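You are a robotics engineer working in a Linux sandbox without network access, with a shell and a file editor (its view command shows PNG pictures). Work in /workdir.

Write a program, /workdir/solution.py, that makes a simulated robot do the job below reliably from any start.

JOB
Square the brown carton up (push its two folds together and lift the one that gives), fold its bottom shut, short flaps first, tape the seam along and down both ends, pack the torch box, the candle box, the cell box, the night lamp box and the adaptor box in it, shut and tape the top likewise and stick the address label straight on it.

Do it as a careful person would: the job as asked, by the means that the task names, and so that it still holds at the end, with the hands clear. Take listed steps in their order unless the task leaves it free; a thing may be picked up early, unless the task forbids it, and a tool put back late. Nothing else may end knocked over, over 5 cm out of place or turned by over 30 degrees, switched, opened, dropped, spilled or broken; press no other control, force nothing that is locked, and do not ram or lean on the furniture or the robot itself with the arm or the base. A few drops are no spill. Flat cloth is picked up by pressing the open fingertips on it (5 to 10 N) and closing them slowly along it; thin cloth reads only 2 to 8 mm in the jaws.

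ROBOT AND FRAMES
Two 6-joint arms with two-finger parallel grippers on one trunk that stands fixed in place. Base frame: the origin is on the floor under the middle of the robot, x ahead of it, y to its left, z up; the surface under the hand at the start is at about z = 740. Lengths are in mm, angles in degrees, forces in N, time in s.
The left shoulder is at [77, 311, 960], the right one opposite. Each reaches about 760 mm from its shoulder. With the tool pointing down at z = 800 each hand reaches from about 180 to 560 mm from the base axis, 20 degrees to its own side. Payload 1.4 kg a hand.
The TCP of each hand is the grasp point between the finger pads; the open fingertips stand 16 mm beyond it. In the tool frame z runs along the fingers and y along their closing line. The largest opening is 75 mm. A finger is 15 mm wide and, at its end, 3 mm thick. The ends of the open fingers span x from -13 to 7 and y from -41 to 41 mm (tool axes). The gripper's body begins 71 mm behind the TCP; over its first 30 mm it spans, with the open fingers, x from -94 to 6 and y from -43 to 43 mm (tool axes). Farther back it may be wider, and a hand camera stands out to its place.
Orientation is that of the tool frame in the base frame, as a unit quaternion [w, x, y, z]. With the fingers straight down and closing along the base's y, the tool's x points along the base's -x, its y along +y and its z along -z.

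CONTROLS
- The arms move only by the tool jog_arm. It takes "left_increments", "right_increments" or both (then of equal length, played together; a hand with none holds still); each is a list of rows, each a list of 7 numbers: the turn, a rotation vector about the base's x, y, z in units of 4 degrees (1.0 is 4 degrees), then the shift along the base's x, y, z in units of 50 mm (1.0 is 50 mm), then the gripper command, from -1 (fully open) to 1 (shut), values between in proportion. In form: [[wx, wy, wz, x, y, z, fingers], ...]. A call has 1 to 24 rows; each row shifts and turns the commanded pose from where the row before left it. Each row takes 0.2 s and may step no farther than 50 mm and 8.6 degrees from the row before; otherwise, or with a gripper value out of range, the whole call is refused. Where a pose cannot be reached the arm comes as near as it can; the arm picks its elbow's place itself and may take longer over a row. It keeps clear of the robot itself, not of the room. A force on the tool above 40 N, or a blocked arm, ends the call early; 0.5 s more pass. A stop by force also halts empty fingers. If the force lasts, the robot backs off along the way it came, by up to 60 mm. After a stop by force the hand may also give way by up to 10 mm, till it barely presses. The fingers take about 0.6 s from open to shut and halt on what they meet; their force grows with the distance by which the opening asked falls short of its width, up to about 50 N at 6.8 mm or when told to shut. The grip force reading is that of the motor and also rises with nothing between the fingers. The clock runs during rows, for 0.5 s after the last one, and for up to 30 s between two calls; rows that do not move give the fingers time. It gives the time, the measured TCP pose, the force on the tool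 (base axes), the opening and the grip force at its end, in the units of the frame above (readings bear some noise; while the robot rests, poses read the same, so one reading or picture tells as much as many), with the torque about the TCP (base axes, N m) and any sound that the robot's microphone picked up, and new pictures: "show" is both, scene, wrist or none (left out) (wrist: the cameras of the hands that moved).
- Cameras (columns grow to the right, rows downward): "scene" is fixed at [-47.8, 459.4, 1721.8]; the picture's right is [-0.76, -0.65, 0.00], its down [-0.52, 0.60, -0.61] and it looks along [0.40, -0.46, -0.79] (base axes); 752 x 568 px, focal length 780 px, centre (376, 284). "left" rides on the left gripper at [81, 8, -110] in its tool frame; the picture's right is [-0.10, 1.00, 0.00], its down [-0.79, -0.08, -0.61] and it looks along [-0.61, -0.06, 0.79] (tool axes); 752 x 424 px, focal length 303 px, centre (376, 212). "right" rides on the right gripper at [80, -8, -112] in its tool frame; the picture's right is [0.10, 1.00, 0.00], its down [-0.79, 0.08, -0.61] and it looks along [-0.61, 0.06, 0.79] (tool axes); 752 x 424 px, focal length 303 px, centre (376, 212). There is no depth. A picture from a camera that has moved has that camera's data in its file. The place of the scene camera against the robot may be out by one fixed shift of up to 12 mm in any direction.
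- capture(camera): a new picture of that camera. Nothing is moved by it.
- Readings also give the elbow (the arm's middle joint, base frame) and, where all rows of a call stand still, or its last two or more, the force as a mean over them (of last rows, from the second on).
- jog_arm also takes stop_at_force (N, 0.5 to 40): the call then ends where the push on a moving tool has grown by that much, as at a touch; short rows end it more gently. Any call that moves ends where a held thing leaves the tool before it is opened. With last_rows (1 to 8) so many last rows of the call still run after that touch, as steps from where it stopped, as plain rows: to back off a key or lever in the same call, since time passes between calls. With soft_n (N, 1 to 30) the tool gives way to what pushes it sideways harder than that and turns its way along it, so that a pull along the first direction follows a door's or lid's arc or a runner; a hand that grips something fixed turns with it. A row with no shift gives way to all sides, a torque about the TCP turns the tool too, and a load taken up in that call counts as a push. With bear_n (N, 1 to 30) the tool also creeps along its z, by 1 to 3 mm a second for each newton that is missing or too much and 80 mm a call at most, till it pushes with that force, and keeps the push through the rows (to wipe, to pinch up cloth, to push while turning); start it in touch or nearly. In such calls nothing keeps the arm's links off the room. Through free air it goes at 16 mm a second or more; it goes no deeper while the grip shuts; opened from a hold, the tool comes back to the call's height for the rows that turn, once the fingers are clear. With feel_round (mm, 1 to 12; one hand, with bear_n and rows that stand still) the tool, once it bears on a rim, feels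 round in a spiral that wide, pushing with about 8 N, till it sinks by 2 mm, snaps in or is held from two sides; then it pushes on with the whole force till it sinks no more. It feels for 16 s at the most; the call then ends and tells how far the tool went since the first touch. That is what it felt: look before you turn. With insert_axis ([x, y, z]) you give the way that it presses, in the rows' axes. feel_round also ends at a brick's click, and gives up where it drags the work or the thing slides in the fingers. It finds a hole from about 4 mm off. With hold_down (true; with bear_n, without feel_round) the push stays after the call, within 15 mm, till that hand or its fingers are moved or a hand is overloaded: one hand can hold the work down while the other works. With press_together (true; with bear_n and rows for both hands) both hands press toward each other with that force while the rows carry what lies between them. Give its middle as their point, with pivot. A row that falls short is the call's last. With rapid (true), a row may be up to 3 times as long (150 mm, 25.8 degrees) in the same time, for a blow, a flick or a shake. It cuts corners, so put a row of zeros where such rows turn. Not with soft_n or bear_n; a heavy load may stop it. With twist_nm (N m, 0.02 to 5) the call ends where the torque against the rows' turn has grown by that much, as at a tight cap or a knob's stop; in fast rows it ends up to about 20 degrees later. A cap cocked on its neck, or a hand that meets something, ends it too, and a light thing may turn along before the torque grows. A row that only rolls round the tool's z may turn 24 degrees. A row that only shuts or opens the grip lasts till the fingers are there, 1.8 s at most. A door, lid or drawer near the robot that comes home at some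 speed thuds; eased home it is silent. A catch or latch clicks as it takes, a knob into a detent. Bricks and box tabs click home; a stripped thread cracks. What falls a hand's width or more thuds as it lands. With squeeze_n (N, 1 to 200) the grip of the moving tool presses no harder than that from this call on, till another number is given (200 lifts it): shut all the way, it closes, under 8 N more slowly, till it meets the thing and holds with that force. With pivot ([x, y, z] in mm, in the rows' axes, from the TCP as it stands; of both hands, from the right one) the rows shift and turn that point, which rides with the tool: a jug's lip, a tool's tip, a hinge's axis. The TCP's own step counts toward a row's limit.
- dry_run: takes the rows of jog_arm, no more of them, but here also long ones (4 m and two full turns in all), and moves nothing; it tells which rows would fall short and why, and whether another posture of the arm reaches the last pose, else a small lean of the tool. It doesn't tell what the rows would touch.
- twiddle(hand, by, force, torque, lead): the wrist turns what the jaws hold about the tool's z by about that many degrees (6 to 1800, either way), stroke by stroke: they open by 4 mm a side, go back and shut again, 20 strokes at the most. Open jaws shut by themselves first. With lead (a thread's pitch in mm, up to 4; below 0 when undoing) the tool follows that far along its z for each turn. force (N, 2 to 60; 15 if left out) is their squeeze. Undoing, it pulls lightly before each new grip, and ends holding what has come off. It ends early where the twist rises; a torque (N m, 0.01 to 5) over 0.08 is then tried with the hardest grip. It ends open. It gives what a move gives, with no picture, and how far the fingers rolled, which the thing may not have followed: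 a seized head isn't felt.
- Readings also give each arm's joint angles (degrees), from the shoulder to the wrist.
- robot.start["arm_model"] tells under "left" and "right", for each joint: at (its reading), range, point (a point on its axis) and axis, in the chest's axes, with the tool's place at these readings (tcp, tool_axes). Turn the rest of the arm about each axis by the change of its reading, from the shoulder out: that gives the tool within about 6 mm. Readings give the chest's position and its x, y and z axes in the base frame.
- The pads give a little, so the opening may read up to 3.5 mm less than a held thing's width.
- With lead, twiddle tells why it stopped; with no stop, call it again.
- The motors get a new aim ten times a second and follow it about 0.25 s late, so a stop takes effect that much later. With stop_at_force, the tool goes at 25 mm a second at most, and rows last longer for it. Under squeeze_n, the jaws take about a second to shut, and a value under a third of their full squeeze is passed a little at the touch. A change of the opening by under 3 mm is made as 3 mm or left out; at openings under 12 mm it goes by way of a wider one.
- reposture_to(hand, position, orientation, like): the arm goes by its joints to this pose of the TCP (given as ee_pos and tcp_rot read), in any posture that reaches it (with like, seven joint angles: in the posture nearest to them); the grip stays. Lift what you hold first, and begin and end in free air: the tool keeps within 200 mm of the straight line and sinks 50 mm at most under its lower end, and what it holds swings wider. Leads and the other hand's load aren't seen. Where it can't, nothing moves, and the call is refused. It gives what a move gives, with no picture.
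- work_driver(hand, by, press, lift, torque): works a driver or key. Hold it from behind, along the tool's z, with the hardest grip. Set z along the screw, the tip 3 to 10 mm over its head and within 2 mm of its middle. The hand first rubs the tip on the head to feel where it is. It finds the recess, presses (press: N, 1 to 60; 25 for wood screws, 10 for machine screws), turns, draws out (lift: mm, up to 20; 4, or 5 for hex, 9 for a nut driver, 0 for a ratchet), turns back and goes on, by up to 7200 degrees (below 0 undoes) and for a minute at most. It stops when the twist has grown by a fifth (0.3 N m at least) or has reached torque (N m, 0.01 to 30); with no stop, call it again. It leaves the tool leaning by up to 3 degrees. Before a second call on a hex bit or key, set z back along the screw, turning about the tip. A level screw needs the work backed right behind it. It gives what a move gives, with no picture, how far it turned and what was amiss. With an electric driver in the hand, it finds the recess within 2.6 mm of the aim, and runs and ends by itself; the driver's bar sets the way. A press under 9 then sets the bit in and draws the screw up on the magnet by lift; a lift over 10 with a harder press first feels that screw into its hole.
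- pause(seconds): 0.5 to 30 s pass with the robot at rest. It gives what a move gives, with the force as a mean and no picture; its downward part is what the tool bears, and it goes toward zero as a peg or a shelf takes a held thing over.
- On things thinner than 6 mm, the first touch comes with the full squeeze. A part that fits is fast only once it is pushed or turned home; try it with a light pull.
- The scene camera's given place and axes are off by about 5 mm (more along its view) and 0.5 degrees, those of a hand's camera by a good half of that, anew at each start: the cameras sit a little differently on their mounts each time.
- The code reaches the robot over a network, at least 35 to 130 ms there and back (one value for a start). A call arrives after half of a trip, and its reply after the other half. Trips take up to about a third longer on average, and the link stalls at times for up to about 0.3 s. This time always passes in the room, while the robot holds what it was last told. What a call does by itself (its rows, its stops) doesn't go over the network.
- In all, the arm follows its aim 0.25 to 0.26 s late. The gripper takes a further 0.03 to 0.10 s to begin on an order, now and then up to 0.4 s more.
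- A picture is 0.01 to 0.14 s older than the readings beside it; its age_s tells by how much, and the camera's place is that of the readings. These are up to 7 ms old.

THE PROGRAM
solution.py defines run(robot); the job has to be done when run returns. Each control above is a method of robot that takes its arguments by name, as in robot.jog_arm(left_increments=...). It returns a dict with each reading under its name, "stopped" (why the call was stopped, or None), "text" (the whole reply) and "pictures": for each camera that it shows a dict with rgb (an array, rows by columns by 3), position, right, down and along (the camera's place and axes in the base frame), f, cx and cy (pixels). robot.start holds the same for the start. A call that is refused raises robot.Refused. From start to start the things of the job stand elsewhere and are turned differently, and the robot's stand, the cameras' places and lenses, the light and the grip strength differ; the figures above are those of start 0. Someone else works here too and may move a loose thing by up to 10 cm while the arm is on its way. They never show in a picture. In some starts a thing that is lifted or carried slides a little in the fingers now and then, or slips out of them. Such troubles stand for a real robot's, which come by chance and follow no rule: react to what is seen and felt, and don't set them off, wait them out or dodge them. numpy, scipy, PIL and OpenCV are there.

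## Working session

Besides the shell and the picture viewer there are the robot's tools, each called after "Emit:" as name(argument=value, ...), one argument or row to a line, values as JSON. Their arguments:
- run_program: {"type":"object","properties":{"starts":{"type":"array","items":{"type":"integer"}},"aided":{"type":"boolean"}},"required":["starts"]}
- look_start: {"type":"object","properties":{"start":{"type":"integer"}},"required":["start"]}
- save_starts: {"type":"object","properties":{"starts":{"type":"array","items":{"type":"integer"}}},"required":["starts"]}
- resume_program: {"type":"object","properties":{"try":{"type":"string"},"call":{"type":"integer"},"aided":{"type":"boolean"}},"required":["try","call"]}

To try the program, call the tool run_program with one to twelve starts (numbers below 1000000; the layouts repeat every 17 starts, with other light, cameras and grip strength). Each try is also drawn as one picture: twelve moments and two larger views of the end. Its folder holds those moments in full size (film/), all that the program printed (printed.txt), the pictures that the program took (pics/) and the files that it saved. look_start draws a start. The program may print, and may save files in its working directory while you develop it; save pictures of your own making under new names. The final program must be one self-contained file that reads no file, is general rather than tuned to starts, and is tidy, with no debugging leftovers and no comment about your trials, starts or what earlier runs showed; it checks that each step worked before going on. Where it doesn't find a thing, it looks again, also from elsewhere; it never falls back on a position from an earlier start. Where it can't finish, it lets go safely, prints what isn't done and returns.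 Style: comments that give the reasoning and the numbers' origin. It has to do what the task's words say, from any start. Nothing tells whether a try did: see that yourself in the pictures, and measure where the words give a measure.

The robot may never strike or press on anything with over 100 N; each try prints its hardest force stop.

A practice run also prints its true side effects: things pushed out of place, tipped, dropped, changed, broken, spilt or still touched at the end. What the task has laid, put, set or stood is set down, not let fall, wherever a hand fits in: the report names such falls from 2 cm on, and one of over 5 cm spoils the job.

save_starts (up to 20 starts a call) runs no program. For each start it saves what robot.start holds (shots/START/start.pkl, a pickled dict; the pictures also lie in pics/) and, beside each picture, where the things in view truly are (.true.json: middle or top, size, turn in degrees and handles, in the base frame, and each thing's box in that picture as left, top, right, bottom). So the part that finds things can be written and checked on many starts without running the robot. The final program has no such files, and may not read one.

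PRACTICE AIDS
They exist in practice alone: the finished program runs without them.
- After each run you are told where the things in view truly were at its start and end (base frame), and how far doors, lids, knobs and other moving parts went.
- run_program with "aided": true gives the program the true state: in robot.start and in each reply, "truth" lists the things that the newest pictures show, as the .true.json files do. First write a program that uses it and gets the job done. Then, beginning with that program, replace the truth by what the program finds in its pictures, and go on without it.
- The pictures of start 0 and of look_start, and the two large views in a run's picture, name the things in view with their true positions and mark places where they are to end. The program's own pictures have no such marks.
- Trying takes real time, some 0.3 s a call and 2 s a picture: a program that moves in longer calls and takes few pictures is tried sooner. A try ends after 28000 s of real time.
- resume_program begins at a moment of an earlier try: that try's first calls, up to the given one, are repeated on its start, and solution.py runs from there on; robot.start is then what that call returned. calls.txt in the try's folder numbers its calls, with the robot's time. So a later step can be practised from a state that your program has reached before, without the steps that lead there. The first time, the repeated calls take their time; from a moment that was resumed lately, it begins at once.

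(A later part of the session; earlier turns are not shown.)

```bash
cd /workdir; cat src/i_*.py src/j_*.py
```

```text
# ---------------------------------------------------------------------------------------------
# Taping. The gun is drawn toward the robot: up the far wall, along the seam, down the near wall.
# A stage of that stroke is the roller's middle (along the seam, above the top) and the gun's pitch.
# ---------------------------------------------------------------------------------------------

TOP = DEPTH / 2 + 2                             # the shut flaps' outer face, from the middle
END = LENGTH / 2 + CARD + ROLLER_RADIUS         # the roller's middle when it touches an end wall
TIP_BACK = 140.0                                # the carton is drawn back by this as it tips over
# The handle is held next to the roll, near the gun's balance point. The arm can make the stroke
# only with its camera over the roll, but can't turn that far to a gun that points away from it.
WORK_GRIP = shift(45, 0, -2) @ DOWN @ rz(180)
PLAIN_GRIP = shift(42, 0, -2) @ ry(-17) @ DOWN      # leaning, it reaches further
APPROACH = [(END + 25, 70, 85), (END + 25, 0, 85), (END + 12, -47, 85)]
ROUND_FAR_EDGE = [(END + 2, -12, 85), (END + 2, 12, 80), (104, 18, 75)]
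SEAM = [(104, 72), (80, 72), (60, 72), (20, 62), (-25, 55), (-60, 55), (-85, 50), (-103, 45)]
ROUND_NEAR_EDGE = [(-103, 16, 45), (-END - 10, 16, 45), (-END - 12, -22, 45)]
TEAR_OFF = [(-END - 25, -45, 56), (-END - 35, 20, 75), (-END - 35, 60, 75), (-END - 35, 100, 75)]


def gun_pose(top, along, height, pitch, skew=0, tilt=0):
    return top @ shift(along, 0, height) @ rz(skew) @ rx(tilt) @ ry(pitch) @ rx(90) @ shift(-ROLLER)


def work_place(bot, shape):
    """Where to stand a carton of this shape, so that it can be folded and taped; and balls that
    fill the room which it needs there."""
    level, shut = origin(grounded(shape, np.eye(4)))[2], shape.folded(range(4), 90)
    fixed, gun = bot.blocks("carton", *BOXES), fill(gun_at(inverse(WORK_GRIP)).blocks(), 45)
    on_flaps = level > TABLE + DEPTH
    room = [block((0, 0, 0), (LENGTH + 20, WIDTH + 20, 40)),
            block((115, 0, 0), (80, WIDTH + 10, 40)) if on_flaps else block((0, 0, 20), (LENGTH + 90, 70, 40))]
    room = np.vstack([move_balls(raised(TABLE + 20 - level), fill(room, 40)), fill(shape.blocks()[1::3], 80)])

    def poses(rows):
        return shift(rows[..., 0], rows[..., 1], level) @ rz(rows[..., 2])

    def risk(rows):
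        at = poses(rows)
        # Both arms reach all four flaps best in the middle, with the seam running ahead and right;
        # but the gun must not be drawn across the left arm.
        total = 0.1 * (((rows - (425, 15, -32)) / (60, 60, 12)) ** 2).sum(-1) + crowding(bot, move_balls(at, room))
        total = total + nearness(place(inverse(at), ARM_BASE["left"])[..., 1] + 130, 30)
        total = total + nearness(bot.table_margin(place_all(at, 0.7 * corners(shape.blocks()))), 6)
        # The longest reach is to the far flap, or down into the carton when it stands upright.
        hand, tool = ("right", shift(105, 0, 135) @ rx(25)) if on_flaps else ("left", shift(10, 0, 40))
        total = total + nearness(bot.arm[hand].joints(at @ tool @ DOWN)[1], 10)
        for stage in APPROACH + [(60, 12, 72), (-60, 12, 55), (-END, -50, 45)] + TEAR_OFF[::3]:
            tool = gun_pose(at @ raised(TOP), *stage) @ WORK_GRIP
            total = total + bot.risk({"right": tool}, HANDLE[1], fixed, shut.but(pose=at).blocks(),
                                     {"right": gun}, alone=True, margin=4)
        return total

    goal = poses(choose(risk, (300, -150, -60), (520, 150, -10), "stand the carton"))
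    return goal, move_balls(goal, room)


def cleared_place(bot, shape):
    goal, room = work_place(bot, shape)
    make_room(bot, room)
    return goal


def pick_gun(bot, grip):
    """Take the gun by its handle and lift it. It must have been looked at."""
    right = bot.arm["right"]
    bot.hover("right", "gun", lambda gun: raised(55) @ gun.pose @ grip)
    tool = bot.things["gun"].pose @ grip
    bot.settle({"right": tool})
    if abs(bot.fingers("right", 0) - HANDLE[1]) > 6:
        raise Trouble("the gun's handle was missed")
    bot.things["gun"].pose = tool @ shift(0, origin(inverse(tool) @ right.pose)[1], 0) @ inverse(grip)
    bot.take("right", "gun", (vec(0, 0, GUN_WEIGHT), place(inverse(grip), GUN_BALANCE)))
    bot.move({"right": raised(45) @ tool}, speed=60, learn=0.7)


def put_gun(bot, pose):
    """Lay the gun down at this pose. The table takes its weight before the fingers open."""
    right = bot.arm["right"]
    tool = pose @ inverse(right.held.pose)
    bot.travel("right", raised(45) @ tool, 150)
    bot.settle({"right": raised(12) @ tool})
    bot.move({"right": tool}, speed=40)
    right.weight = NO_PUSH
    bot.relax("right")
    bot.move({"right": tool}, speed=40)
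    bot.release("right")
    bot.move({"right": raised(65) @ tool}, speed=150)


def parking_place(bot, grips):
    """A place for the held gun, out of the carton's way, where the hand can take each of the grips."""
    blocks, gun = bot.blocks(), fill(gun_at(np.eye(4)).blocks(), 45)
    carton, label = bot.things["carton"], bot.things["feeder"].pose
    needed = [(carton.pose @ shift(30, 0, 0), vec(170, 110, 150)), (label @ shift(-80, 0, 0), vec(60, 40, 80))]

    def poses(rows):
        return shift(rows[..., 0], rows[..., 1], GUN_LEVEL) @ rz(rows[..., 2])

    def risk(rows):
        at = poses(rows)
        balls = move_balls(at, gun)
        total = nearness(gaps(balls, blocks).min(-1) - 5, 6) + 0.3 * nearness(gaps(balls, needed).min(-1), 30)
        return total + nearness(bot.table_margin(place_all(at, vec([50, 130, 235], 0, 0))), 10) + sum(
            bot.risk({"right": at @ grip}, FULL_OPENING, blocks, alone=True) for grip in grips)

    return poses(choose(risk, (240, -640, -140), (520, -150, 120), "lay the gun down", 900))


def take_gun(bot):
    """Take the gun for work, first turning it on the table if the wrist can't turn to it."""
    gun = bot.look("gun", ["right"])
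    if bot.gun_home is None or bot.risk({"right": gun.pose @ WORK_GRIP}, FULL_OPENING, bot.blocks("gun")) > 1.5:
        pick_gun(bot, PLAIN_GRIP)
        if bot.gun_home is None:
            bot.gun_home = bot.picked_from
        put_gun(bot, parking_place(bot, (PLAIN_GRIP, WORK_GRIP)))
    pick_gun(bot, WORK_GRIP)


def return_gun(bot, attempt):
    gun = bot.look("gun", ["right"])
    if bot.risk({"right": gun.pose @ PLAIN_GRIP}, FULL_OPENING, bot.blocks("gun")) > 1.5:
        pick_gun(bot, WORK_GRIP)
        put_gun(bot, parking_place(bot, (PLAIN_GRIP, WORK_GRIP)))
    pick_gun(bot, PLAIN_GRIP)
    put_gun(bot, bot.gun_home)
    bot.glance("gun", ["right", "scene"])
    if norm(place(bot.things["gun"].pose, ROLL) - place(bot.gun_home, ROLL)) > 20:
        raise Trouble("the gun is not back in its place")


class Stroke:
    """One strip of tape over the carton's upper seam. The roller lays tape only while it lies flat
    on the card, and then the tape is heard to rip off the roll. After 8 cm in the air it snaps."""

    def __init__(self, bot, tilt):
        self.bot, self.arm, carton = bot, bot.arm["right"], bot.things["carton"]
        self.top, self.drag = levelled(carton.pose) @ raised(TOP), 2.0
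        self.skew, self.tilt = carton.corner - 90, tilt     # to lie flat on the end walls; on the top

    def tool(self, along, height, pitch):
        skew = np.interp(height, (-10, 10), (self.skew, 0))
        return gun_pose(self.top, along, height, pitch, skew, self.tilt) @ inverse(self.arm.held.pose)

    def gun(self):
        return inverse(self.top) @ self.arm.pose @ self.arm.held.pose

    def go(self, stages, ahead=0.0, down=0.0, learn=0.0):
        """True if tape has come off the roll."""
        push = rotate(self.top, (ahead, 0, -down)), place(self.arm.held.pose, ROLLER)
        before = len(self.bot.heard)
        self.bot.move({"right": [self.tool(*stage) for stage in stages]}, {"right": push}, 60, learn)
        log("   ", stages[-1], place(self.gun(), ROLLER), np.degrees(-self.gun()[2, 2]), self.bot.heard[before:].replace("heard: ", ""))  # DEBUG
        return "rip" in self.bot.heard[before:]

    def roll_wall(self, end, heights, pitch):
        """Roll along the far wall (`end` 1) or the near one (-1). False if no tape would stick."""
        square = self.skew
        for force, self.skew in ((4, square), (4.5, square + 3.5), (4.5, square - 3.5), (6, square)):
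            self.go([(end * (END + 12), heights[0], pitch)], learn=1)
            if any([self.go([(end * END, height, pitch)], -end * force) for height in heights][end < 0:]):
                return True
            self.go([(end * (END + 12), heights[-1], pitch)])
        return False

    def roll_seam(self, stages):
        """Roll with 8 N, pulling harder where the unwinding tape holds the gun back."""
        for along, pitch in stages:
            self.go([(along, ROLLER_RADIUS, pitch)], -self.drag, 8)
            self.drag = np.clip(self.drag + 0.12 * (place(self.gun(), ROLLER)[0] - along), -2, 6)

    def plan_hold(self, low, high, opening, stages):
        """How the left hand bears on the top, clear of the gun at these stages.
        A row is its place (along, across), its tilt, its turn, its lean and its roll."""
        bot, walls = self.bot, self.bot.things["carton"].folded(range(4), 90).blocks()

        def touch(row, height=0):
            attitude = self.top @ rx(-row[..., 2]) @ rz(row[..., 3]) @ ry(-row[..., 4]) @ rz(row[..., 5]) @ DOWN
            return touching(attitude, place(self.top, vec(row[..., 0], row[..., 1], height)), DOWNWARD, opening)

        def risk(rows):
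            return 0.02 * ((rows[:, 2:5] / 40) ** 2).sum(-1) + sum(
                bot.risk({"left": touch(rows)[0], "right": self.tool(*stage)}, {"left": opening, "right": HANDLE[1]},
                         bot.blocks("carton"), walls, {"right": self.arm.load}) for stage in stages)

        return partial(touch, choose(risk, low, high, "hold the carton"))

    def hold_flaps(self):
        """The left fingers press one long flap down each. Their 20 N also keep the carton from sliding."""
        bot = self.bot
        hold = self.plan_hold((-70, 0, 0, -35, 10, 0), (-40, 0, 0, 35, 50, 0), FULL_OPENING,
                              [APPROACH[2], (60, 12, 72)])
        bot.travel("left", hold(75)[0], opening=FULL_OPENING)
        bot.confirm_carton()
        bot.settle({"left": hold(58)[0]}, 2.5)
        for height, force in ((35, 5), (18, 10), (0, 20)):
            bot.press("left", hold(height), force)
        log("  hold", place(inverse(self.top) @ bot.arm["left"].pose, hold(0)[1])); peek(bot)  # DEBUG
        if place(inverse(self.top) @ bot.arm["left"].pose, hold(0)[1])[2] > 12:
            raise Trouble("the flaps won't go down")
        bot.things["carton"].flaps[UPPER] = 90
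        return hold

    def hold_aside(self):
        """Once the roller holds the flaps, the left hand moves aside to let it pass."""
        hold = self.plan_hold((-20, 55, 0, 0, 0, -90), (80, 55, 55, 0, 45, 90), 0,
                              [(60, 12, 72), (-40, 12, 55), (-END, -45, 45)])
        self.bot.travel("left", hold(25)[0], opening=0)
        for force in (0, 20):
            self.bot.press("left", hold(0), force)
        return hold

    def run(self):
        """True if the strip went on in one piece."""
        bot = self.bot
        bot.travel("right", self.tool(*APPROACH[0]), 150)
        bot.check_hold("right", CAMERA_ERRORS, 15)
        self.go(APPROACH[1:2], learn=0.9)
        hold = self.hold_flaps()
        if not self.roll_wall(1, (-47, -26, -5), 85):
            raise Trouble("the tape does not stick")
        bot.heard = ""
        self.go(ROUND_FAR_EDGE)     # under load the soft wrist would shoot over the edge
        self.roll_seam(SEAM[:3])
        peek(bot); log("  truth tilt", bot.robot.T.get("red tape gun", {}).get("tilt"))  # DEBUG
        bot.move({"left": hold(30)[0]}, speed=150)
        hold = self.hold_aside()
        self.roll_seam(SEAM[3:])
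        peek(bot); log("  truth tilt", bot.robot.T.get("red tape gun", {}).get("tilt"))  # DEBUG
        self.go(ROUND_NEAR_EDGE, learn=1)
        whole = self.roll_wall(-1, (-20, -35, -50), 45) and "snap" not in bot.heard
        peek(bot)  # DEBUG
        for stage in TEAR_OFF:
            self.go([stage])
        bot.move({"left": hold(40)[0]}, speed=150)
        return whole


def tape_seam(bot, attempt):
    take_gun(bot)
    carton = bot.things["carton"]
    bot.look("carton", ["left"], carton_freedom(3, 10), [carton.folded((LEFT, RIGHT), angle) for angle in (52, 90)])
    whole = Stroke(bot, (0, 0, 2.5, -2.5)[attempt]).run()
    bot.rest("left")
    put_gun(bot, parking_place(bot, (PLAIN_GRIP, WORK_GRIP)))
    if not whole:
        raise Trouble("the tape has a gap")


# ---------------------------------------------------------------------------------------------
# Packing. The boxes go in two lanes toward the far end, which leaves the near flap room to be
# creased. A slot is a box's place along and across the carton and the height of what it lies on.
# ---------------------------------------------------------------------------------------------

SLOTS = dict(zip(BOXES, ((38, -35, 0), (37, 32, 0), (-4, 31, 30), (55, -31, 38), (70, 31, 30))))
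FLOOR = 8.5 - DEPTH / 2 - 1.5   # two layers of flaps, from the carton's middle
RELEASE = 8.0                   # there is room for the fingers to open by this much
GENTLY = 12.0                   # newtons; enough for a box, and too little to dent it


def box_grip(box, along, lean, tilt=0, askew=0):
    """The hand on a box, in the box's frame. The fingertips go 20 mm down its sides at most."""
    height = box.size[2]
    level = np.maximum(height - 20, 7 + span(box) / 2 * np.abs(sin(tilt)))
    return shift(along, 0, level - height / 2) @ rz(askew) @ rx(tilt) @ ry(-lean) @ DOWN @ raised(-TIP)


def span(box):
    """How wide the hand opens for a box."""
    return min(box.size[1] + 22, FULL_OPENING)


def faced(box, hand, turn=0):
    """The same box, described with its x turned by 0 or 90 degrees and pointing away from the arm."""
    pose = box.pose @ rz(turn)
    turn += 180 * (pose[:2, 0] @ (origin(pose) - ARM_BASE[hand])[:2] < 0)
    return box.reframed(rz(turn))


def at_and_over(tool):
    """The pose of a grip, and the one from which it is approached."""
    return tool, raised(25) @ tool @ raised(-25)


def pick_box(bot, hand, name, grip):
    arm = bot.arm[hand]
    bot.hover(hand, name, lambda box: at_and_over(box.pose @ grip)[1], span(bot.things[name]))
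    box = bot.things[name]
    tool = box.pose @ grip
    bot.settle({hand: tool})
    width = bot.fingers(hand, 0, GENTLY, rows=7)
    log("  width", width)  # DEBUG
    if abs(width - box.size[1]) > 6:
        raise Trouble("the %s was missed" % name)
    box.pose = tool @ shift(0, origin(inverse(tool) @ arm.pose)[1], 0) @ inverse(grip)
    bot.take(hand, name)
    bot.move({hand: at_and_over(tool)[1]}, learn=0.7)


def put_box(bot, hand, pose, opening):
    tool = pose @ inverse(bot.arm[hand].held.pose)
    bot.settle({hand: raised(12) @ tool}, 2.5)
    bot.move({hand: raised(-3) @ tool}, speed=30)
    if origin(bot.arm[hand].pose - tool)[2] > 12:
        raise Trouble("the %s does not go down" % bot.arm[hand].holds)
    bot.release(hand, opening)


def move_box(bot, name, room, lean=40):
    """Move a box away from the balls of `room`, to where the left hand can take it with this lean."""
    others, lying = bot.blocks(name), bot.things[name]

    def spots(rows):
        return shift(rows[..., 4], rows[..., 5], origin(lying.pose)[2]) @ rz(rows[..., 6])

    def risk(hand, turn, rows):
        box = faced(lying, hand, turn)
        grip, spot = box_grip(box, *rows.T[:4]), spots(rows) @ rz(turn)
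        balls = move_balls(spot, fill(box.parts, 30))
        total = nearness(gaps(balls, others).min(-1), 10) + nearness(bot.table_margin(balls[..., :3]), 8)
        total = total + nearness(gap_between(balls, room), 8) + 0.2 * nearness(rows[:, 5], 150)
        total = total + 0.1 * (((rows[:, :4] / (30, 100, 10, 10)) ** 2).sum(-1) + abs(turn) / 45)
        for tool in at_and_over(box.pose @ grip) + at_and_over(spot @ grip):
            total = total + 0.7 * bot.risk({hand: tool}, span(box), others, alone=True)
        for tool in at_and_over(spots(rows) @ box_grip(box, 0, lean)):
            total = total + 0.5 * (bot.risk({"left": tool}, span(lying), others, alone=True, margin=6)
                                   + nearness(gap_between(move_balls(tool, PALM), room), 10))
        return total

    tilt = lying.size[2] / 2    # degrees; tilted further, the upper finger would miss the box
    bounds = (-10, 0, -tilt, -12, 230, -150, -100), (10, 60, tilt, 12, 680, 480, 60)
    options = [(hand, turn) for hand in HANDS for turn in (0, 90, -90)
               if faced(lying, hand, turn).size[1] < FULL_OPENING - 6]
    hand, turn = min(options, key=lambda option: least(partial(risk, *option), *bounds, 400, 6)[0])
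    row = choose(partial(risk, hand, turn), *bounds, "reach the " + name, 600, 12)
    log("  by", hand, turn)  # DEBUG
    box = bot.things[name] = faced(lying, hand, turn)
    grip, spot = box_grip(box, *row[:4]), spots(row) @ rz(turn)
    bot.rest(OTHER[hand])
    pick_box(bot, hand, name, grip)
    bot.travel(hand, at_and_over(spot @ grip)[1], 180)
    put_box(bot, hand, spot, span(box))
    bot.move({hand: at_and_over(spot @ grip)[1]}, speed=150)
    bot.things[name] = box.but(pose=spot).reframed(rz(-turn))
    bot.rest("right")


def way_in(carton, box, row, share):
    """The box on its way into its slot (share 0) from above the flaps (1). The row gives its tilt
    toward the middle, then how far ahead and how pitched it is at three points of the way."""
    along, across, level = SLOTS[box.name]
    weights = [np.interp(share, (0, 0.25, 0.5, 1), point) for point in np.eye(4)[1:]]
    middle = vec(along + row[..., 1:4] @ weights, across * (1 - share),
                 FLOOR + level + box.size[2] / 2 + (200 - level) * share)
    return levelled(carton.pose) @ shift(middle) @ rx(row[..., 0] * np.sign(across)) @ ry(-row[..., 4:] @ weights)


def way_in_risk(bot, box, grip, rows):
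    """From palm to camera the hand is nearly as long as the carton. Brushing a wall does no harm,
    but nothing may come down on the rim."""
    carton, opening = bot.things["carton"], box.size[1] + RELEASE
    rim = [(pose @ raised(half[2]), half * (1, 1, 0)) for pose, half in (carton.panel(side, UPPER) for side in range(4))]
    total, steps = 0.03 * ((rows / (8, 40, 40, 40, 25, 25, 25)) ** 2).sum(-1), []
    for share in np.linspace(0, 1, 13):
        at = way_in(carton, box, rows, share)
        balls = np.concatenate([move_balls(at @ grip, sparse(hand_balls(opening))),
                                move_balls(at, vec(*corners(box.parts).T, 0))], -2)
        steps.append(nearness(gaps(balls, rim).min(-1) - 4, 6) + 0.5 * nearness(gaps(balls, carton.blocks()[1::3]).min(-1), 3)
                     + 0.5 * nearness(gaps(balls, carton.blocks()[::3]).min(-1), 3))
        if share in (0, 0.5, 1):
            total = total + bot.risk({"left": at @ grip}, opening, bot.blocks("carton", box.name))
    return total + np.max(steps, 0) + np.mean(steps, 0)


def pack_box(name, bot, attempt):
    bot.rest("right")
    left, low, high = bot.arm["left"], (0, -20, -30, -40, -20, -25, -25), (12, 20, 30, 40, 20, 25, 25)

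    def packing(rows):
        return 0.15 * (rows[:, 0] / 30) ** 2 + way_in_risk(bot, box, box_grip(box, *rows.T[:2]), rows[:, 2:])

    def picking_too(rows):
        return packing(rows) + sum(bot.risk({"left": tool}, span(box), bot.blocks(name))
                                   for tool in at_and_over(box.pose @ box_grip(box, *rows.T[:2])))

    box = bot.things[name] = faced(bot.look(name, ["left"]), "left")
    bounds = (-20, -15) + low, (12 + box.size[0] / 6, 42) + high
    value, row = least(packing, *bounds)
    if least(picking_too, *bounds)[0] > value + 0.5:
        move_box(bot, name, fill(bot.things["carton"].blocks(), 110), row[1])
        box = bot.things[name]
    pick_box(bot, "left", name, box_grip(box, *choose(picking_too, *bounds, "pack the " + name)[:2]))
    held = left.held

    def tools(row, *shares):
        return [way_in(bot.things["carton"], box, row, share) @ inverse(held.pose) for share in shares]

    bot.travel("left", tools(np.zeros(7), 1)[0], 180)
    bot.check_hold("left", CAMERA_ERRORS, 10)
    if not bot.glance("carton", CAMERA_ERRORS, carton_freedom(1, 3, 0)):
        bot.look("carton", ["right"], carton_freedom(1, 10, 0))
        bot.rest("right")
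    row = choose(partial(way_in_risk, bot, box, inverse(held.pose)), low, high, "pack the " + name)
    bot.move({"left": tools(row, 1)}, learn=0.8)
    bot.move({"left": tools(row, 0.85, 0.7)}, learn=0.6)
    bot.move({"left": tools(row, 0.5, 0.25)})
    put_box(bot, "left", way_in(bot.things["carton"], box, row, 0), box.size[1] + RELEASE)
    del bot.things[name]
    bot.relax("left")
    bot.move({"left": tools(row, 0.25, 0.5, 0.75, 1)}, speed=100)
    peek(bot, "left"); log("  slot", *[(n[:3], place(inverse(bot.robot.G @ bot.things["carton"].pose), t["centre"]).round(), t["tilt"]) for n, t in bot.robot.T.items() if n == name])  # DEBUG
```

```bash
cd /workdir; cat src/f_*.py; cat dev/dbg.py; cat dev/build.py
```

```text
# ---------------------------------------------------------------------------------------------
# Seeing. A thing is first found roughly by its colour; then its outline is laid on the edges in
# the pictures. The same fit measures the errors of the joints' readings and the cameras' mounts.
# ---------------------------------------------------------------------------------------------


def above(value, level, width):
    return 0.5 + 0.5 * np.tanh((value - level) / width)


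# How likely a pixel has a colour, from log(red / green), log(green / blue) and log(brightness),
# each less that of the grey table, which takes out the light's and the camera's cast.
COLOURS = {
    "brown": lambda u, v, w: above(u, 0.17, 0.06) * above(v, 0.25, 0.1) * above(-u, -0.6, 0.1),
    "orange": lambda u, v, w: above(u, 0.5, 0.15) * above(v, 0.3, 0.2),
    "yellow": lambda u, v, w: above(v - 2 * np.abs(u - 0.04), 0.3, 0.08),
    "red": lambda u, v, w: above(u - v, 0.45, 0.2),
    "green": lambda u, v, w: above(-u, 0.12, 0.1) * above(v, 0.15, 0.1),
    "blue": lambda u, v, w: above(-u - v, 0.35, 0.2) * above(-v, 0.05, 0.08),
    "white": lambda u, v, w: above(w, 0.35, 0.25) * above(-u - v, -0.45, 0.12),
    "grey": lambda u, v, w: above(-np.abs(u + v), -0.15, 0.05) * above(-np.abs(w), -0.45, 0.15),
    "black": lambda u, v, w: above(-w, 0.6, 0.35),
}
# How far a camera's mount may be out (shift, turn), and for a hand's camera also the base of its
# arm (shift, turn) and the readings of the six joints; after the robot's description.
MOUNT, BASE, JOINTS = slice(0, 6), slice(6, 12), slice(12, 18)
HAND_ERRORS = np.repeat([2.0, 0.3, 8.0, 0.6, 2.0, 2.5], 3)
CAMERA_ERRORS = {"left": HAND_ERRORS, "right": HAND_ERRORS, "scene": np.repeat([8, 0.5, 0, 0, 0, 0], 3)}
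JITTER = np.repeat([0.8, 0.2], 3)       # what the play in the joints adds from picture to picture


def sample(image, pixels):
    flat = pixels.reshape(-1, pixels.shape[-2], 2).astype(np.float32)
    return cv2.remap(image, flat, None, cv2.INTER_LINEAR).reshape(pixels.shape[:-1] + image.shape[2:])


def shades_of(rgb):
    """What COLOURS goes by. The 10 grey levels keep the grain in dark places from counting."""
    return np.log(rgb + 10) @ np.float32([[1, 0, 1 / 3], [-1, 1, 1 / 3], [0, -1, 1 / 3]])


def depth_along(eye, rays, blocks):
    """How far each ray (of length 1) runs before it meets one of the blocks."""
    depth = np.full(rays.shape[:-1], np.inf)
    for pose, half in blocks:
        start, way = place(inverse(pose), eye), rays @ pose[:3, :3] + 1e-12
        a, b = (-half - start) / way, (half - start) / way
        enter, leave = np.minimum(a, b).max(-1), np.maximum(a, b).min(-1)
        depth = np.where((enter < leave) & (enter > 0), np.minimum(depth, enter), depth)
    return depth


class Camera:
    def __init__(self, name):
        self.name = name
        self.errors = np.zeros(18)      # as in CAMERA_ERRORS
        self.grey = None                # the table's colour to this camera
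        self.mount = None               # its pose on its hand


class View:
    """A picture, and how the arms stood when it was taken."""

    def __init__(self, camera, picture, arms):
        self.camera, self.focal, self.centre = camera, picture["f"], vec(picture["cx"], picture["cy"]) - 0.5
        self.mount = shift(picture["position"])
        self.mount[:3, :3] = np.transpose([picture[axis] for axis in ("right", "down", "along")])
        if camera.name in arms:
            self.mount = inverse(arms[camera.name].reading) @ self.mount
        self.arms = {hand: (arm.q - arm.offset, arm.width, arm) for hand, arm in arms.items()}
        self.rgb = cv2.GaussianBlur(np.float32(picture["rgb"]), (0, 0), 0.8)
        self.aim()

    def pose_with(self, errors):
        name = self.camera.name
        pose = self.mount @ twist(errors[MOUNT])
        if name in HANDS:
            pose = Linkage(name, errors[BASE]).tool_pose(self.arms[name][0] + errors[JOINTS]) @ pose
        return pose

    def aim(self):
        """Work out where the camera was, and which pixels the arms leave free."""
        self.pose = self.pose_with(self.camera.errors)
        self.free = np.ones(self.rgb.shape[:2], np.float32)
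        balls = [move_balls(inverse(self.pose), fill(BODY[:1], 40) + (0, 0, 0, 12))]
        for hand, (q, width, arm) in self.arms.items():
            if hand == self.camera.name:
                balls.append(move_balls(inverse(self.mount), hand_balls(width)[:-7] + (0, 0, 0, 3)))
            else:
                balls.append(move_balls(inverse(self.pose), arm.balls(q + arm.offset, width) + (0, 0, 0, 18)))
        for x, y, z, radius in np.vstack(balls):
            if z > radius:
                middle = np.int32(self.centre + vec(x, y) * self.focal / z)
                cv2.circle(self.free, middle.tolist(), int(self.focal * radius / z), 0, -1)

    def project(self, points, pose=None):
        local = place_all(inverse(self.pose if pose is None else pose), points)
        return self.centre + self.focal * local[..., :2] / np.maximum(local[..., 2:], 1)

    def table_shades(self):
        """The shades of the pixels that are neither coloured nor the robot's, on the table."""
        pixels = self.project(vec(*np.meshgrid(np.arange(330, 620, 8), np.arange(-480, 300, 8)), TABLE))
        shades = shades_of(sample(self.rgb, pixels))[sample(self.free, pixels) > 0.99]
        return shades[np.abs(shades[:, 0] + shades[:, 1]) < 0.35]

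    def colour(self, name, rgb):
        return COLOURS[name](*np.moveaxis(shades_of(rgb) - np.float32(self.camera.grey), -1, 0))

    def map_of(self, colour):
        """At half size: where the colour shows, and where anything but the robot does."""
        free = self.free[::2, ::2]
        return cv2.blur(np.dstack([self.colour(colour, self.rgb[::2, ::2]) * free, free]), (3, 3))


def find(thing, views, reach, turn, allowed=lambda poses: 1):
    """The thing, moved over the table to where its colours show on it but not round it."""
    looks, middle, marks = thing.but(skin=thing.marks or thing.skin).looks(), origin(thing.pose), []
    for colour in dict(looks):
        blocks = [b for c, b in looks if c == colour]
        inside = fill(blocks, min(50, max(b[1].max() for b in blocks) / 3))[:, :3] - middle
        centre, size, angle = cv2.minAreaRect(np.float32(corners(blocks) - middle)[:, :2].copy())
        frame = cv2.boxPoints((centre, np.add(size, 24), angle))
        ring = np.linspace(frame, np.roll(frame, 1, 0), 8, endpoint=False).reshape(-1, 2)
        beside = np.argmax(inside[:, 2] - 3 * norm(ring[:, None] - inside[:, :2]), 1)
        ring = vec(*ring.T, inside[beside, 2])      # as high as the thing is next to it
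        inside = np.random.default_rng(0).permutation(inside)[:80]
        weights = np.r_[np.ones(len(inside)) / len(inside), -0.8 * np.ones(len(ring)) / len(ring)]
        maps = [view.map_of(colour) for view in views]
        marks.append((np.vstack([inside, ring]), weights, maps))

    def moves(rows):
        return shift(middle) @ shift(rows[..., 0], rows[..., 1], 0) @ rz(rows[..., 2])

    def merit(rows):
        total = 0
        for points, weights, maps in marks:
            points = place_all(moves(rows), points)
            sums = sum(sample(m, view.project(points) / 2) for m, view in zip(maps, views))
            total = total + sums[..., 0] / (sums[..., 1] + 1) @ weights    # a mean over who sees it
        return total * allowed(moves(rows) @ shift(-middle) @ thing.pose)

    most = np.r_[np.broadcast_to(reach, 2), turn]
    row, _ = search(merit, -most, most, int(300 + most[0] * most[1] / 50), 6)
    close = np.minimum(most, (40, 40, 90))
    row, _ = search(merit, row - close, row + close, 300, 9)
    return thing.but(pose=moves(row) @ shift(-middle) @ thing.pose)


class Outline:
    """Points on the outline of a thing in one view, and the edges that cross near each."""

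    def __init__(self, thing, view, others, reach):
        self.view, eye, looks = view, origin(view.pose), thing.looks()
        rows = []       # (frame's number, point, tangent, outward) in that frame
        for number, (_, (pose, half)) in enumerate(looks):
            seen_from = place(inverse(pose), eye)
            for along, a, b, i, j in [(k, (k + 1) % 3, (k + 2) % 3, i, j)
                                      for k in range(3) for i in (-1, 1) for j in (-1, 1)]:
                # An edge is on the outline where just one of its two faces is turned to the camera.
                if half[along] > 5 and (i * seen_from[a] > half[a]) != (j * seen_from[b] > half[b]):
                    tangent, outward = np.eye(3)[along], i * np.eye(3)[a] + j * np.eye(3)[b]
                    for t in np.linspace(3 - half[along], half[along] - 3, int(2 + half[along] ** 0.6)):
                        rows.append(np.r_[number, outward * half + t * tangent, tangent, outward])
        for middle, radius in thing.rims:
            if place(inverse(thing.pose), eye)[2] > middle[2] + 20:
                for turned in rz(np.linspace(0, 360, int(6 + radius / 2), endpoint=False)):
                    rows.append(np.r_[-1, middle + radius * turned[:3, 0], turned[:3, 1], turned[:3, 0]])
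        rows = np.reshape(rows, (-1, 10))
        self.numbers, self.local = rows[:, 0].astype(int), rows[:, 1:4]
        frames, points = self.frames(thing)[self.numbers], self.points(self.frames(thing))
        across = unit(np.cross(points - eye, rotate(frames, rows[:, 4:7])))
        across *= np.sign((across * rotate(frames, rows[:, 7:])).sum(-1))[:, None]

        def behind(step, blocks):
            return depth_along(eye, unit(points + step * across - eye), blocks) - norm(points - eye)

        # An edge in front of the thing itself counts if it stands well off it, and off the outline.
        close, wide = (behind(step, [b for _, b in looks]) for step in (0.7, 7))
        outer = np.isinf(close) & (self.numbers >= 0)
        inner = (close > 12) & (wide > 12) & np.isfinite(wide) | (self.numbers < 0)
        pixels = view.project(points)
        tangents = unit(view.project(points + rotate(frames, rows[:, 4:7])) - pixels)
        normals = tangents[:, ::-1] * (1, -1)
        normals *= np.sign(((view.project(points + across) - pixels) * normals).sum(-1))[:, None]
        keep = (outer & np.isinf(wide) | inner & ~outer) & (behind(1, others) > -3)
        keep &= sample(view.free, pixels[:, None] + normals[:, None] * [[-4], [4]]).min(-1) > 0.99
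        self.numbers, self.local, self.pixels, self.normals = (
            a[keep] for a in (self.numbers, self.local, pixels, normals))
        if keep.any():
            self.scan(tangents[keep], outer[keep], np.array([c for c, _ in looks])[self.numbers],
                      int(3 + reach * view.focal / norm(points - eye).mean()), min(0.4, 2 / reach))

    def scan(self, tangents, outer, colours, reach, stray):
        """Across each point: where the picture changes most (`at`, in pixels) and how clearly.

        An edge where the thing's colour does not end counts by `stray` only."""
        steps = np.arange(-reach - 3, reach + 4)
        line = self.pixels[:, None] + self.normals[:, None] * steps[:, None]
        rgb = sum(sample(self.view.rgb, line + t * tangents[:, None]) for t in (-2, 0, 2)) / 3
        shades = shades_of(rgb)
        change = norm(rgb[:, 2:] - rgb[:, :-2])
        before, here, after = change[:, 1:-3], change[:, 2:-2], change[:, 3:-1]
        self.at = steps[3:-3] + 0.5 * (after - before) / np.maximum(2 * here - before - after, 1e-6)
        # Brightness counts for less than colour, since shadows change it too.
        contrast = norm((shades[:, 4:-2] - shades[:, 2:-4]) * (1, 1, 0.4))
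        free = sample(self.view.free, line) > 0.99
        self.clear = (here >= before) * (here > after) * free[:, :-6] * free[:, 6:] / (1 + 0.01 / (contrast**2 + 1e-9))
        for colour in set(colours[outer]):
            has = self.view.colour(colour, rgb)
            right = outer & (colours == colour)
            self.clear[right] *= (stray + 1.2 * has[:, :-6] * (1 - has[:, 6:]))[right]

    @staticmethod
    def frames(thing):
        return np.array([pose for _, (pose, _) in thing.looks()] + [thing.pose])

    def points(self, frames):
        return place(frames[self.numbers], self.local)

    def offsets(self, frames, pose):
        """By how many pixels the points move outward, with the thing and the camera placed so."""
        return ((self.view.project(self.points(frames), pose) - self.pixels) * self.normals).sum(-1)

    def match(self, offsets, blur):
        """The edge that each point is drawn to, and how surely (0 to 1) there is one."""
        pull = self.clear * np.exp(-0.5 * np.minimum(((self.at - offsets[:, None]) / blur) ** 2, 50))
        total = pull.sum(-1) + 1e-9
        return (pull * self.at).sum(-1) / total, total / (total + 0.15)


def fit_once(things, freedoms, views, others, reach, calibrate):
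    """Move the things' outlines onto the edges within `reach` mm of them.

    The unknowns, each in units of how far it may be out, are the things' freedoms, a jitter for
    each view and, to calibrate, the cameras' errors. The outlines are linear in them."""
    cameras = list(dict.fromkeys(v.camera for v in views)) if calibrate else []
    ends = np.cumsum([0] + [len(f) for f in freedoms] + [6] * len(views) + [18] * len(cameras))
    columns = {id(key): slice(a, b) for key, a, b in zip(things + views + cameras, ends, ends[1:])}
    tiny, outlines, expected = 0.01, [], np.zeros(ends[-1])
    for camera in cameras:
        expected[columns[id(camera)]] = -camera.errors / np.maximum(CAMERA_ERRORS[camera.name], 1e-9)
    for thing, freedom in zip(things, freedoms):
        frames = Outline.frames(thing)
        nudged = [Outline.frames(thing.varied(by)) if by.any() else frames for by in tiny * np.diag(freedom)]
        hiding = list(others) + [b for t in things if t is not thing for b in t.blocks()]
        for view in views:
            line = Outline(thing, view, hiding, reach)
            if len(line.pixels) < 5:
                continue
            line.thing, line.slopes = thing, np.zeros((ends[-1], len(line.pixels)))
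            line.slopes[columns[id(thing)]] = [line.offsets(f, view.pose) / tiny for f in nudged]
            line.slopes[columns[id(view)]] = [line.offsets(frames, view.pose @ twist(by)) / tiny
                                              for by in tiny * np.diag(JITTER)]
            if calibrate:
                line.slopes[columns[id(view.camera)]] = [
                    line.offsets(frames, view.pose_with(view.camera.errors + by)) / tiny
                    for by in tiny * np.diag(CAMERA_ERRORS[view.camera.name])]
            outlines.append(line)
    unknowns = np.zeros(ends[-1])
    for share in np.linspace(1, 0, 14):
        normal, right = np.eye(ends[-1]), expected.copy()
        for line in outlines:
            widest = line.at.shape[1] / 4
            blur = max(1.0, widest / 5) ** (1 - share) * widest ** share
            edge, sure = line.match(unknowns @ line.slopes, blur)
            normal += (line.slopes * sure) @ line.slopes.T / (1 + blur) ** 2
            right += (line.slopes * sure) @ edge / (1 + blur) ** 2
        unknowns = np.linalg.solve(normal, right)
    for camera in cameras:
        camera.errors = camera.errors + unknowns[columns[id(camera)]] * CAMERA_ERRORS[camera.name]
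    for view in views if calibrate else ():
        view.aim()
    for view in views: view.jitter = unknowns[columns[id(view)]] * JITTER  # DEBUG
    fit_once.lines = [(l, unknowns @ l.slopes) for l in outlines]  # DEBUG
    doubts, fitted = np.sqrt(np.diag(inverse(normal))), []
    for thing, freedom in zip(things, freedoms):
        hits = [line.match(unknowns @ line.slopes, 1.2)[1] > 0.4 for line in outlines if line.thing is thing]
        fitted.append(thing.varied(unknowns[columns[id(thing)]] * freedom))
        fitted[-1].proof = np.concatenate(hits + [[False] * 5]).mean()  # the share of it that showed
        fitted[-1].doubt = doubts[columns[id(thing)]] * freedom
    return fitted


def fit(things, freedoms, views, others=(), reaches=(14, 4), calibrate=False):
    for reach in reaches:
        things = fit_once(things, freedoms, views, others, reach, calibrate)
    return things


import pickle, builtins, base64, time, traceback, sys
np.set_printoptions(precision=1, suppress=True, linewidth=200)
def log(*a):
    with open('out.txt','a') as f: builtins.print(*[round(float(x),1) if isinstance(x,(float,np.floating)) else x for x in a],file=f)
def truth(rep): return {t['name']:t for t in rep.get('truth',[])}
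def brief(T):
    o=[]
    for n,t in sorted(T.items()):
        if 'carton' not in n or 'leaflet' in n or 'inside' in n: continue
        if 'now' in t: o.append('' if abs(t['now'])<1.5 or 'back wall' in n else ''.join(w[0] for w in n.split()[2:])+f"={t['now']:.0f}")
        else: o.append(f"{[int(v) for v in t['centre']]} yaw {t.get('yaw')} tilt {t.get('tilt')}")
    return ' '.join(filter(None,o))
class Spy:
    """counts calls, logs unusual reply lines"""
    def __init__(s,r,n=0): s.r=r;s.n=n;s.start=r.start;s.Refused=r.Refused;s.T=truth(r.start);s.t=r.start.get('time',0);s.G=np.eye(4);s.last={k:v for k,v in r.start.items() if k.startswith(('left_','right_'))}
    def __getattr__(s,name):
        def f(**k):
            try: rep=getattr(s.r,name)(**k)
            except s.Refused as e: s.n+=1;log('  >> REFUSED',s.n,name,str(e)[:200]);raise
            s.n+=1;s.T.update(truth(rep));s.t=rep.get('time',s.t)
            if name=='capture':
                with open('shots.pkl','ab') as f: pickle.dump(dict(n=s.n,camera=k['camera'],truth=truth(rep),last=s.last,pic={a:b for a,b in rep.get('pictures',{}).get(k['camera'],{}).items() if a!='rgb'}),f)
            else:
                s.last={k:v for k,v in rep.items() if k.startswith(('left_','right_'))}
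                with open('trace.pkl','ab') as f: pickle.dump((s.n,name,k,s.last,[fr.name for fr in traceback.extract_stack()[-8:-1]]),f)
                for l in rep['text'].split('\n'):
                    if l and not l.startswith(('left_','right_','chest','time','left joints allow','right joints allow','truth','stops so','heard: rip','heard: snap')): log('  >>',s.n,l[:200])
            return rep
        return f
def peek(bot,*cams):
    for c in cams or ('scene',): bot.robot.capture(camera=c)
    log('   #%d'%bot.robot.n,brief(bot.robot.T))
def judge(bot,name,thing):
    T=bot.robot.T;G=bot.robot.G;o=['   see #%d %s %.2f'%(bot.robot.n,name,thing.proof)]
    if name=='carton':
        o+=[origin(thing.pose).round(),heading(thing.pose),'c',thing.corner,thing.flaps[0].round()]
        if 'brown carton' in T: o+=['err',min((place(G@thing.wall(s),(CARD/2,0,0))-T['brown carton']['centre'] for s in (LEFT,RIGHT)),key=norm).round(),'|',brief(T)]
    else:
        t=T.get({'gun':'red tape gun','feeder':'address label'}.get(name,name));o+=[origin(thing.pose).round(),heading(thing.pose)]
        if t: o+=['err',(place(G@thing.pose,(93.3,17.5,0) if name=='gun' else (0,0,0))-t['centre']).round(),wrap(heading(G@thing.pose)-t['yaw'],90),'tilt',t.get('tilt')]
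    log(*o)
def state(bot):
    th=lambda t:None if t is None else (type(t).__name__,vars(t))
    return dict(things={n:th(t) for n,t in bot.things.items()},cams={n:vars(c) for n,c in bot.cameras.items()},G=bot.robot.G,
        arms={h:dict({k:v for k,v in vars(a).items() if k not in('ideal',)},held=th(a.held)) for h,a in bot.arm.items()},
        rest={k:v for k,v in vars(bot).items() if k not in('robot','arm','things','cameras','reply')},n=bot.robot.n)
def restore(bot,S):
    def th(t):
        if t is None: return None
        o=object.__new__(globals()[t[0]]);vars(o).update(t[1]);return o
    bot.things={n:th(t) for n,t in S['things'].items()};bot.things.update({n:Box(n,t.pose,2*t.parts[0][1]) for n,t in bot.things.items() if n in BOXES});vars(bot).update(S['rest']);bot.robot.G=S['G'];bot.robot.n=S['n']
    for n,c in S['cams'].items(): vars(bot.cameras[n]).update(c)
    for h,a in S['arms'].items(): vars(bot.arm[h]).update(a,held=th(a['held']))
def explain(risk,row):
    g=globals();old=g['nearness'];o=[]
    def spy(gap,scale):
        v=old(gap,scale)
        if np.max(v)>.22:
            n=sys._getframe(1).f_code.co_name
            o.append(f"{ {('<genexpr>',2):'finger',('<genexpr>',4):'palm',('<genexpr>',7):'arm',('<genexpr>',5):'load',('risk',3):'joint',('risk',5):'pair',('way_in_risk',6):'rim',('way_in_risk',3):'wall'}.get((n,scale),n+str(scale))}:{np.min(gap):.0f}")
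        if sys._getframe(1).f_code.co_name=='risk' and scale==3: o.insert(len(o)-(np.max(v)>.1),'|')
        return v
    g['nearness']=spy;risk(row[None]);g['nearness']=old;log('     why',*o)
#--
def pack(v): return ('thing',type(v).__name__,vars(v)) if isinstance(v,Thing) else [pack(x) for x in v] if isinstance(v,list) else v
_glance=Watcher.glance
def glance(bot,name,cameras,*a,**k):
    with open('glances.pkl','ab') as f: pickle.dump((bot.robot.n,name,tuple(cameras),state(bot),pack(list(a))),f)
    return _glance(bot,name,cameras,*a,**k)
Watcher.glance=glance
def debug_run(robot,first=0,last=99,S=None,tries=9):
    spy=Spy(robot);t0=time.process_time();end='all done'
    if S:
        a=Motion.anchor;Motion.anchor=lambda *a:None;bot=Watcher(spy);Motion.anchor=a;restore(bot,pickle.loads(base64.b64decode(S)))
    else: bot=Watcher(spy)
    k=-1;name='survey'
    try:
        if not S:
            perform(bot,Watcher.survey,3);t=spy.T.get('brown carton')
            if t:
                c=Carton(np.eye(4),2.);P=shift(*t['centre'][:2],TABLE+CARD)@rz(t['yaw']+90)@np.array([[0,0,-1,0],[-1,0,0,0],[0,1,0,0],[0,0,0,1.]])@shift(-origin(c.wall(RIGHT)))
                spy.G=P@inverse(bot.things['carton'].pose)
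            log('gauge',origin(spy.G),heading(spy.G),*[a.offset for a in bot.arm.values()])
            for n,t in bot.things.items(): judge(bot,n,t)
        for k,(name,step,n) in list(enumerate(STEPS))[first:last]:
            log('== %d %s call %d t=%.0f cpu=%.0f'%(k,name,spy.n,spy.t,time.process_time()-t0));pickle.dump(state(bot),open('state_%d.pkl'%k,'wb'))
            perform(bot,step,min(n,tries))
        pickle.dump(state(bot),open('state_%d.pkl'%(k+1),'wb'));log('== end call %d t=%.0f cpu=%.0f'%(spy.n,spy.t,time.process_time()-t0))
        bot.rest(*HANDS)
    except (Trouble,robot.Refused) as e: end='%d %s: %s'%(k,name,e)
    except Exception: end=traceback.format_exc()[-900:]
    peek(bot);log('END',end)
"""python dev/build.py final | debug [--to K] [--tries N] [--resume RUN K] [extra.py]"""
import sys,glob,re,base64,pickle
A=sys.argv[1:];src=''.join(open(f).read() for f in sorted(glob.glob('/workdir/src/[a-z]_*.py')))
def opt(k,d): return A[A.index(k)+1] if k in A else d
if A[0]=='final': src=''.join(l for l in src.splitlines(True) if '# DEBUG' not in l)
else:
    S=None;first=0
    if '--resume' in A:
        run,first=A[A.index('--resume')+1:][:2];b=open(f'/workdir/runs/{run}/state_{first}.pkl','rb').read();S=base64.b64encode(b);print('resume at call',pickle.loads(b)['n'])
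    src+='\n'+open('/workdir/dev/dbg.py').read()+f"\ndef run(robot): debug_run(robot,{first},{opt('--to',99)},{S!r},{opt('--tries',9)})\n"
    for a in A:
        if a.endswith('.py'): src+=open('/workdir/dev/'+a).read()
compile(src,'s','exec');open('/workdir/solution.py','w').write(src)
```

```bash
cd /workdir; for s in 18 22 31 33; do echo "--- $s"; grep -n "TROUBLE\|^==" runs/049_start$s/out.txt | cut -c1-170 | head -14; done
```

```text
--- 18
12:== 0 squaring the carton call 43 t=62 cpu=11
74:!! TROUBLE stopped in row 4 (right hand): the force on the tool passed its limit at 40 N (the readings are from after the stop); the commanded pose is now the measured
112:== 1 standing it up call 251 t=398 cpu=38
121:!! TROUBLE stopped in row 5 (right hand): the held thing left the tool; the commanded pose is now the measured one
139:== 2 folding its bottom call 298 t=478 cpu=49
176:== 3 taping its bottom call 355 t=572 cpu=61
182:!! TROUBLE stopped in row 7 (right hand): the held thing left the tool; the commanded pose is now the measured one
261:!! TROUBLE the tape has a gap
310:== 4 turning it over call 540 t=842 cpu=74
330:== 5 packing the torch box call 588 t=926 cpu=86
356:== 6 packing the candle box call 639 t=999 cpu=101
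371:== 7 packing the cell box call 663 t=1034 cpu=108
390:== 8 packing the night lamp box call 699 t=1091 cpu=119
405:== 9 packing the adaptor box call 726 t=1128 cpu=127
--- 22
12:== 0 squaring the carton call 43 t=60 cpu=12
23:!! TROUBLE stopped in row 4 (right hand): the force on the tool passed its limit at 40 N (the readings are from after the stop); the commanded pose is now the measured
35:!! TROUBLE stopped in row 4 (right hand): the force on the tool passed its limit at 40 N (the readings are from after the stop); the commanded pose is now the measured
63:!! TROUBLE stopped in row 4 (right hand): the force on the tool passed its limit at 40 N (the readings are from after the stop); the commanded pose is now the measured
--- 31
12:== 0 squaring the carton call 43 t=60 cpu=12
22:!! TROUBLE the candle box is not where it was
72:== 1 standing it up call 163 t=264 cpu=28
81:== 2 folding its bottom call 181 t=293 cpu=32
118:!! TROUBLE a bottom flap sprang open again
137:!! TROUBLE stopped in row 5 (right hand): the held thing left the tool; the commanded pose is now the measured one
151:!! TROUBLE the carton can't be found
--- 33
12:== 0 squaring the carton call 43 t=65 cpu=12
46:== 1 standing it up call 113 t=185 cpu=15
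56:== 2 folding its bottom call 130 t=213 cpu=19
93:!! TROUBLE a bottom flap sprang open again
123:!! TROUBLE the carton can't be found
138:!! TROUBLE the carton can't be found
```

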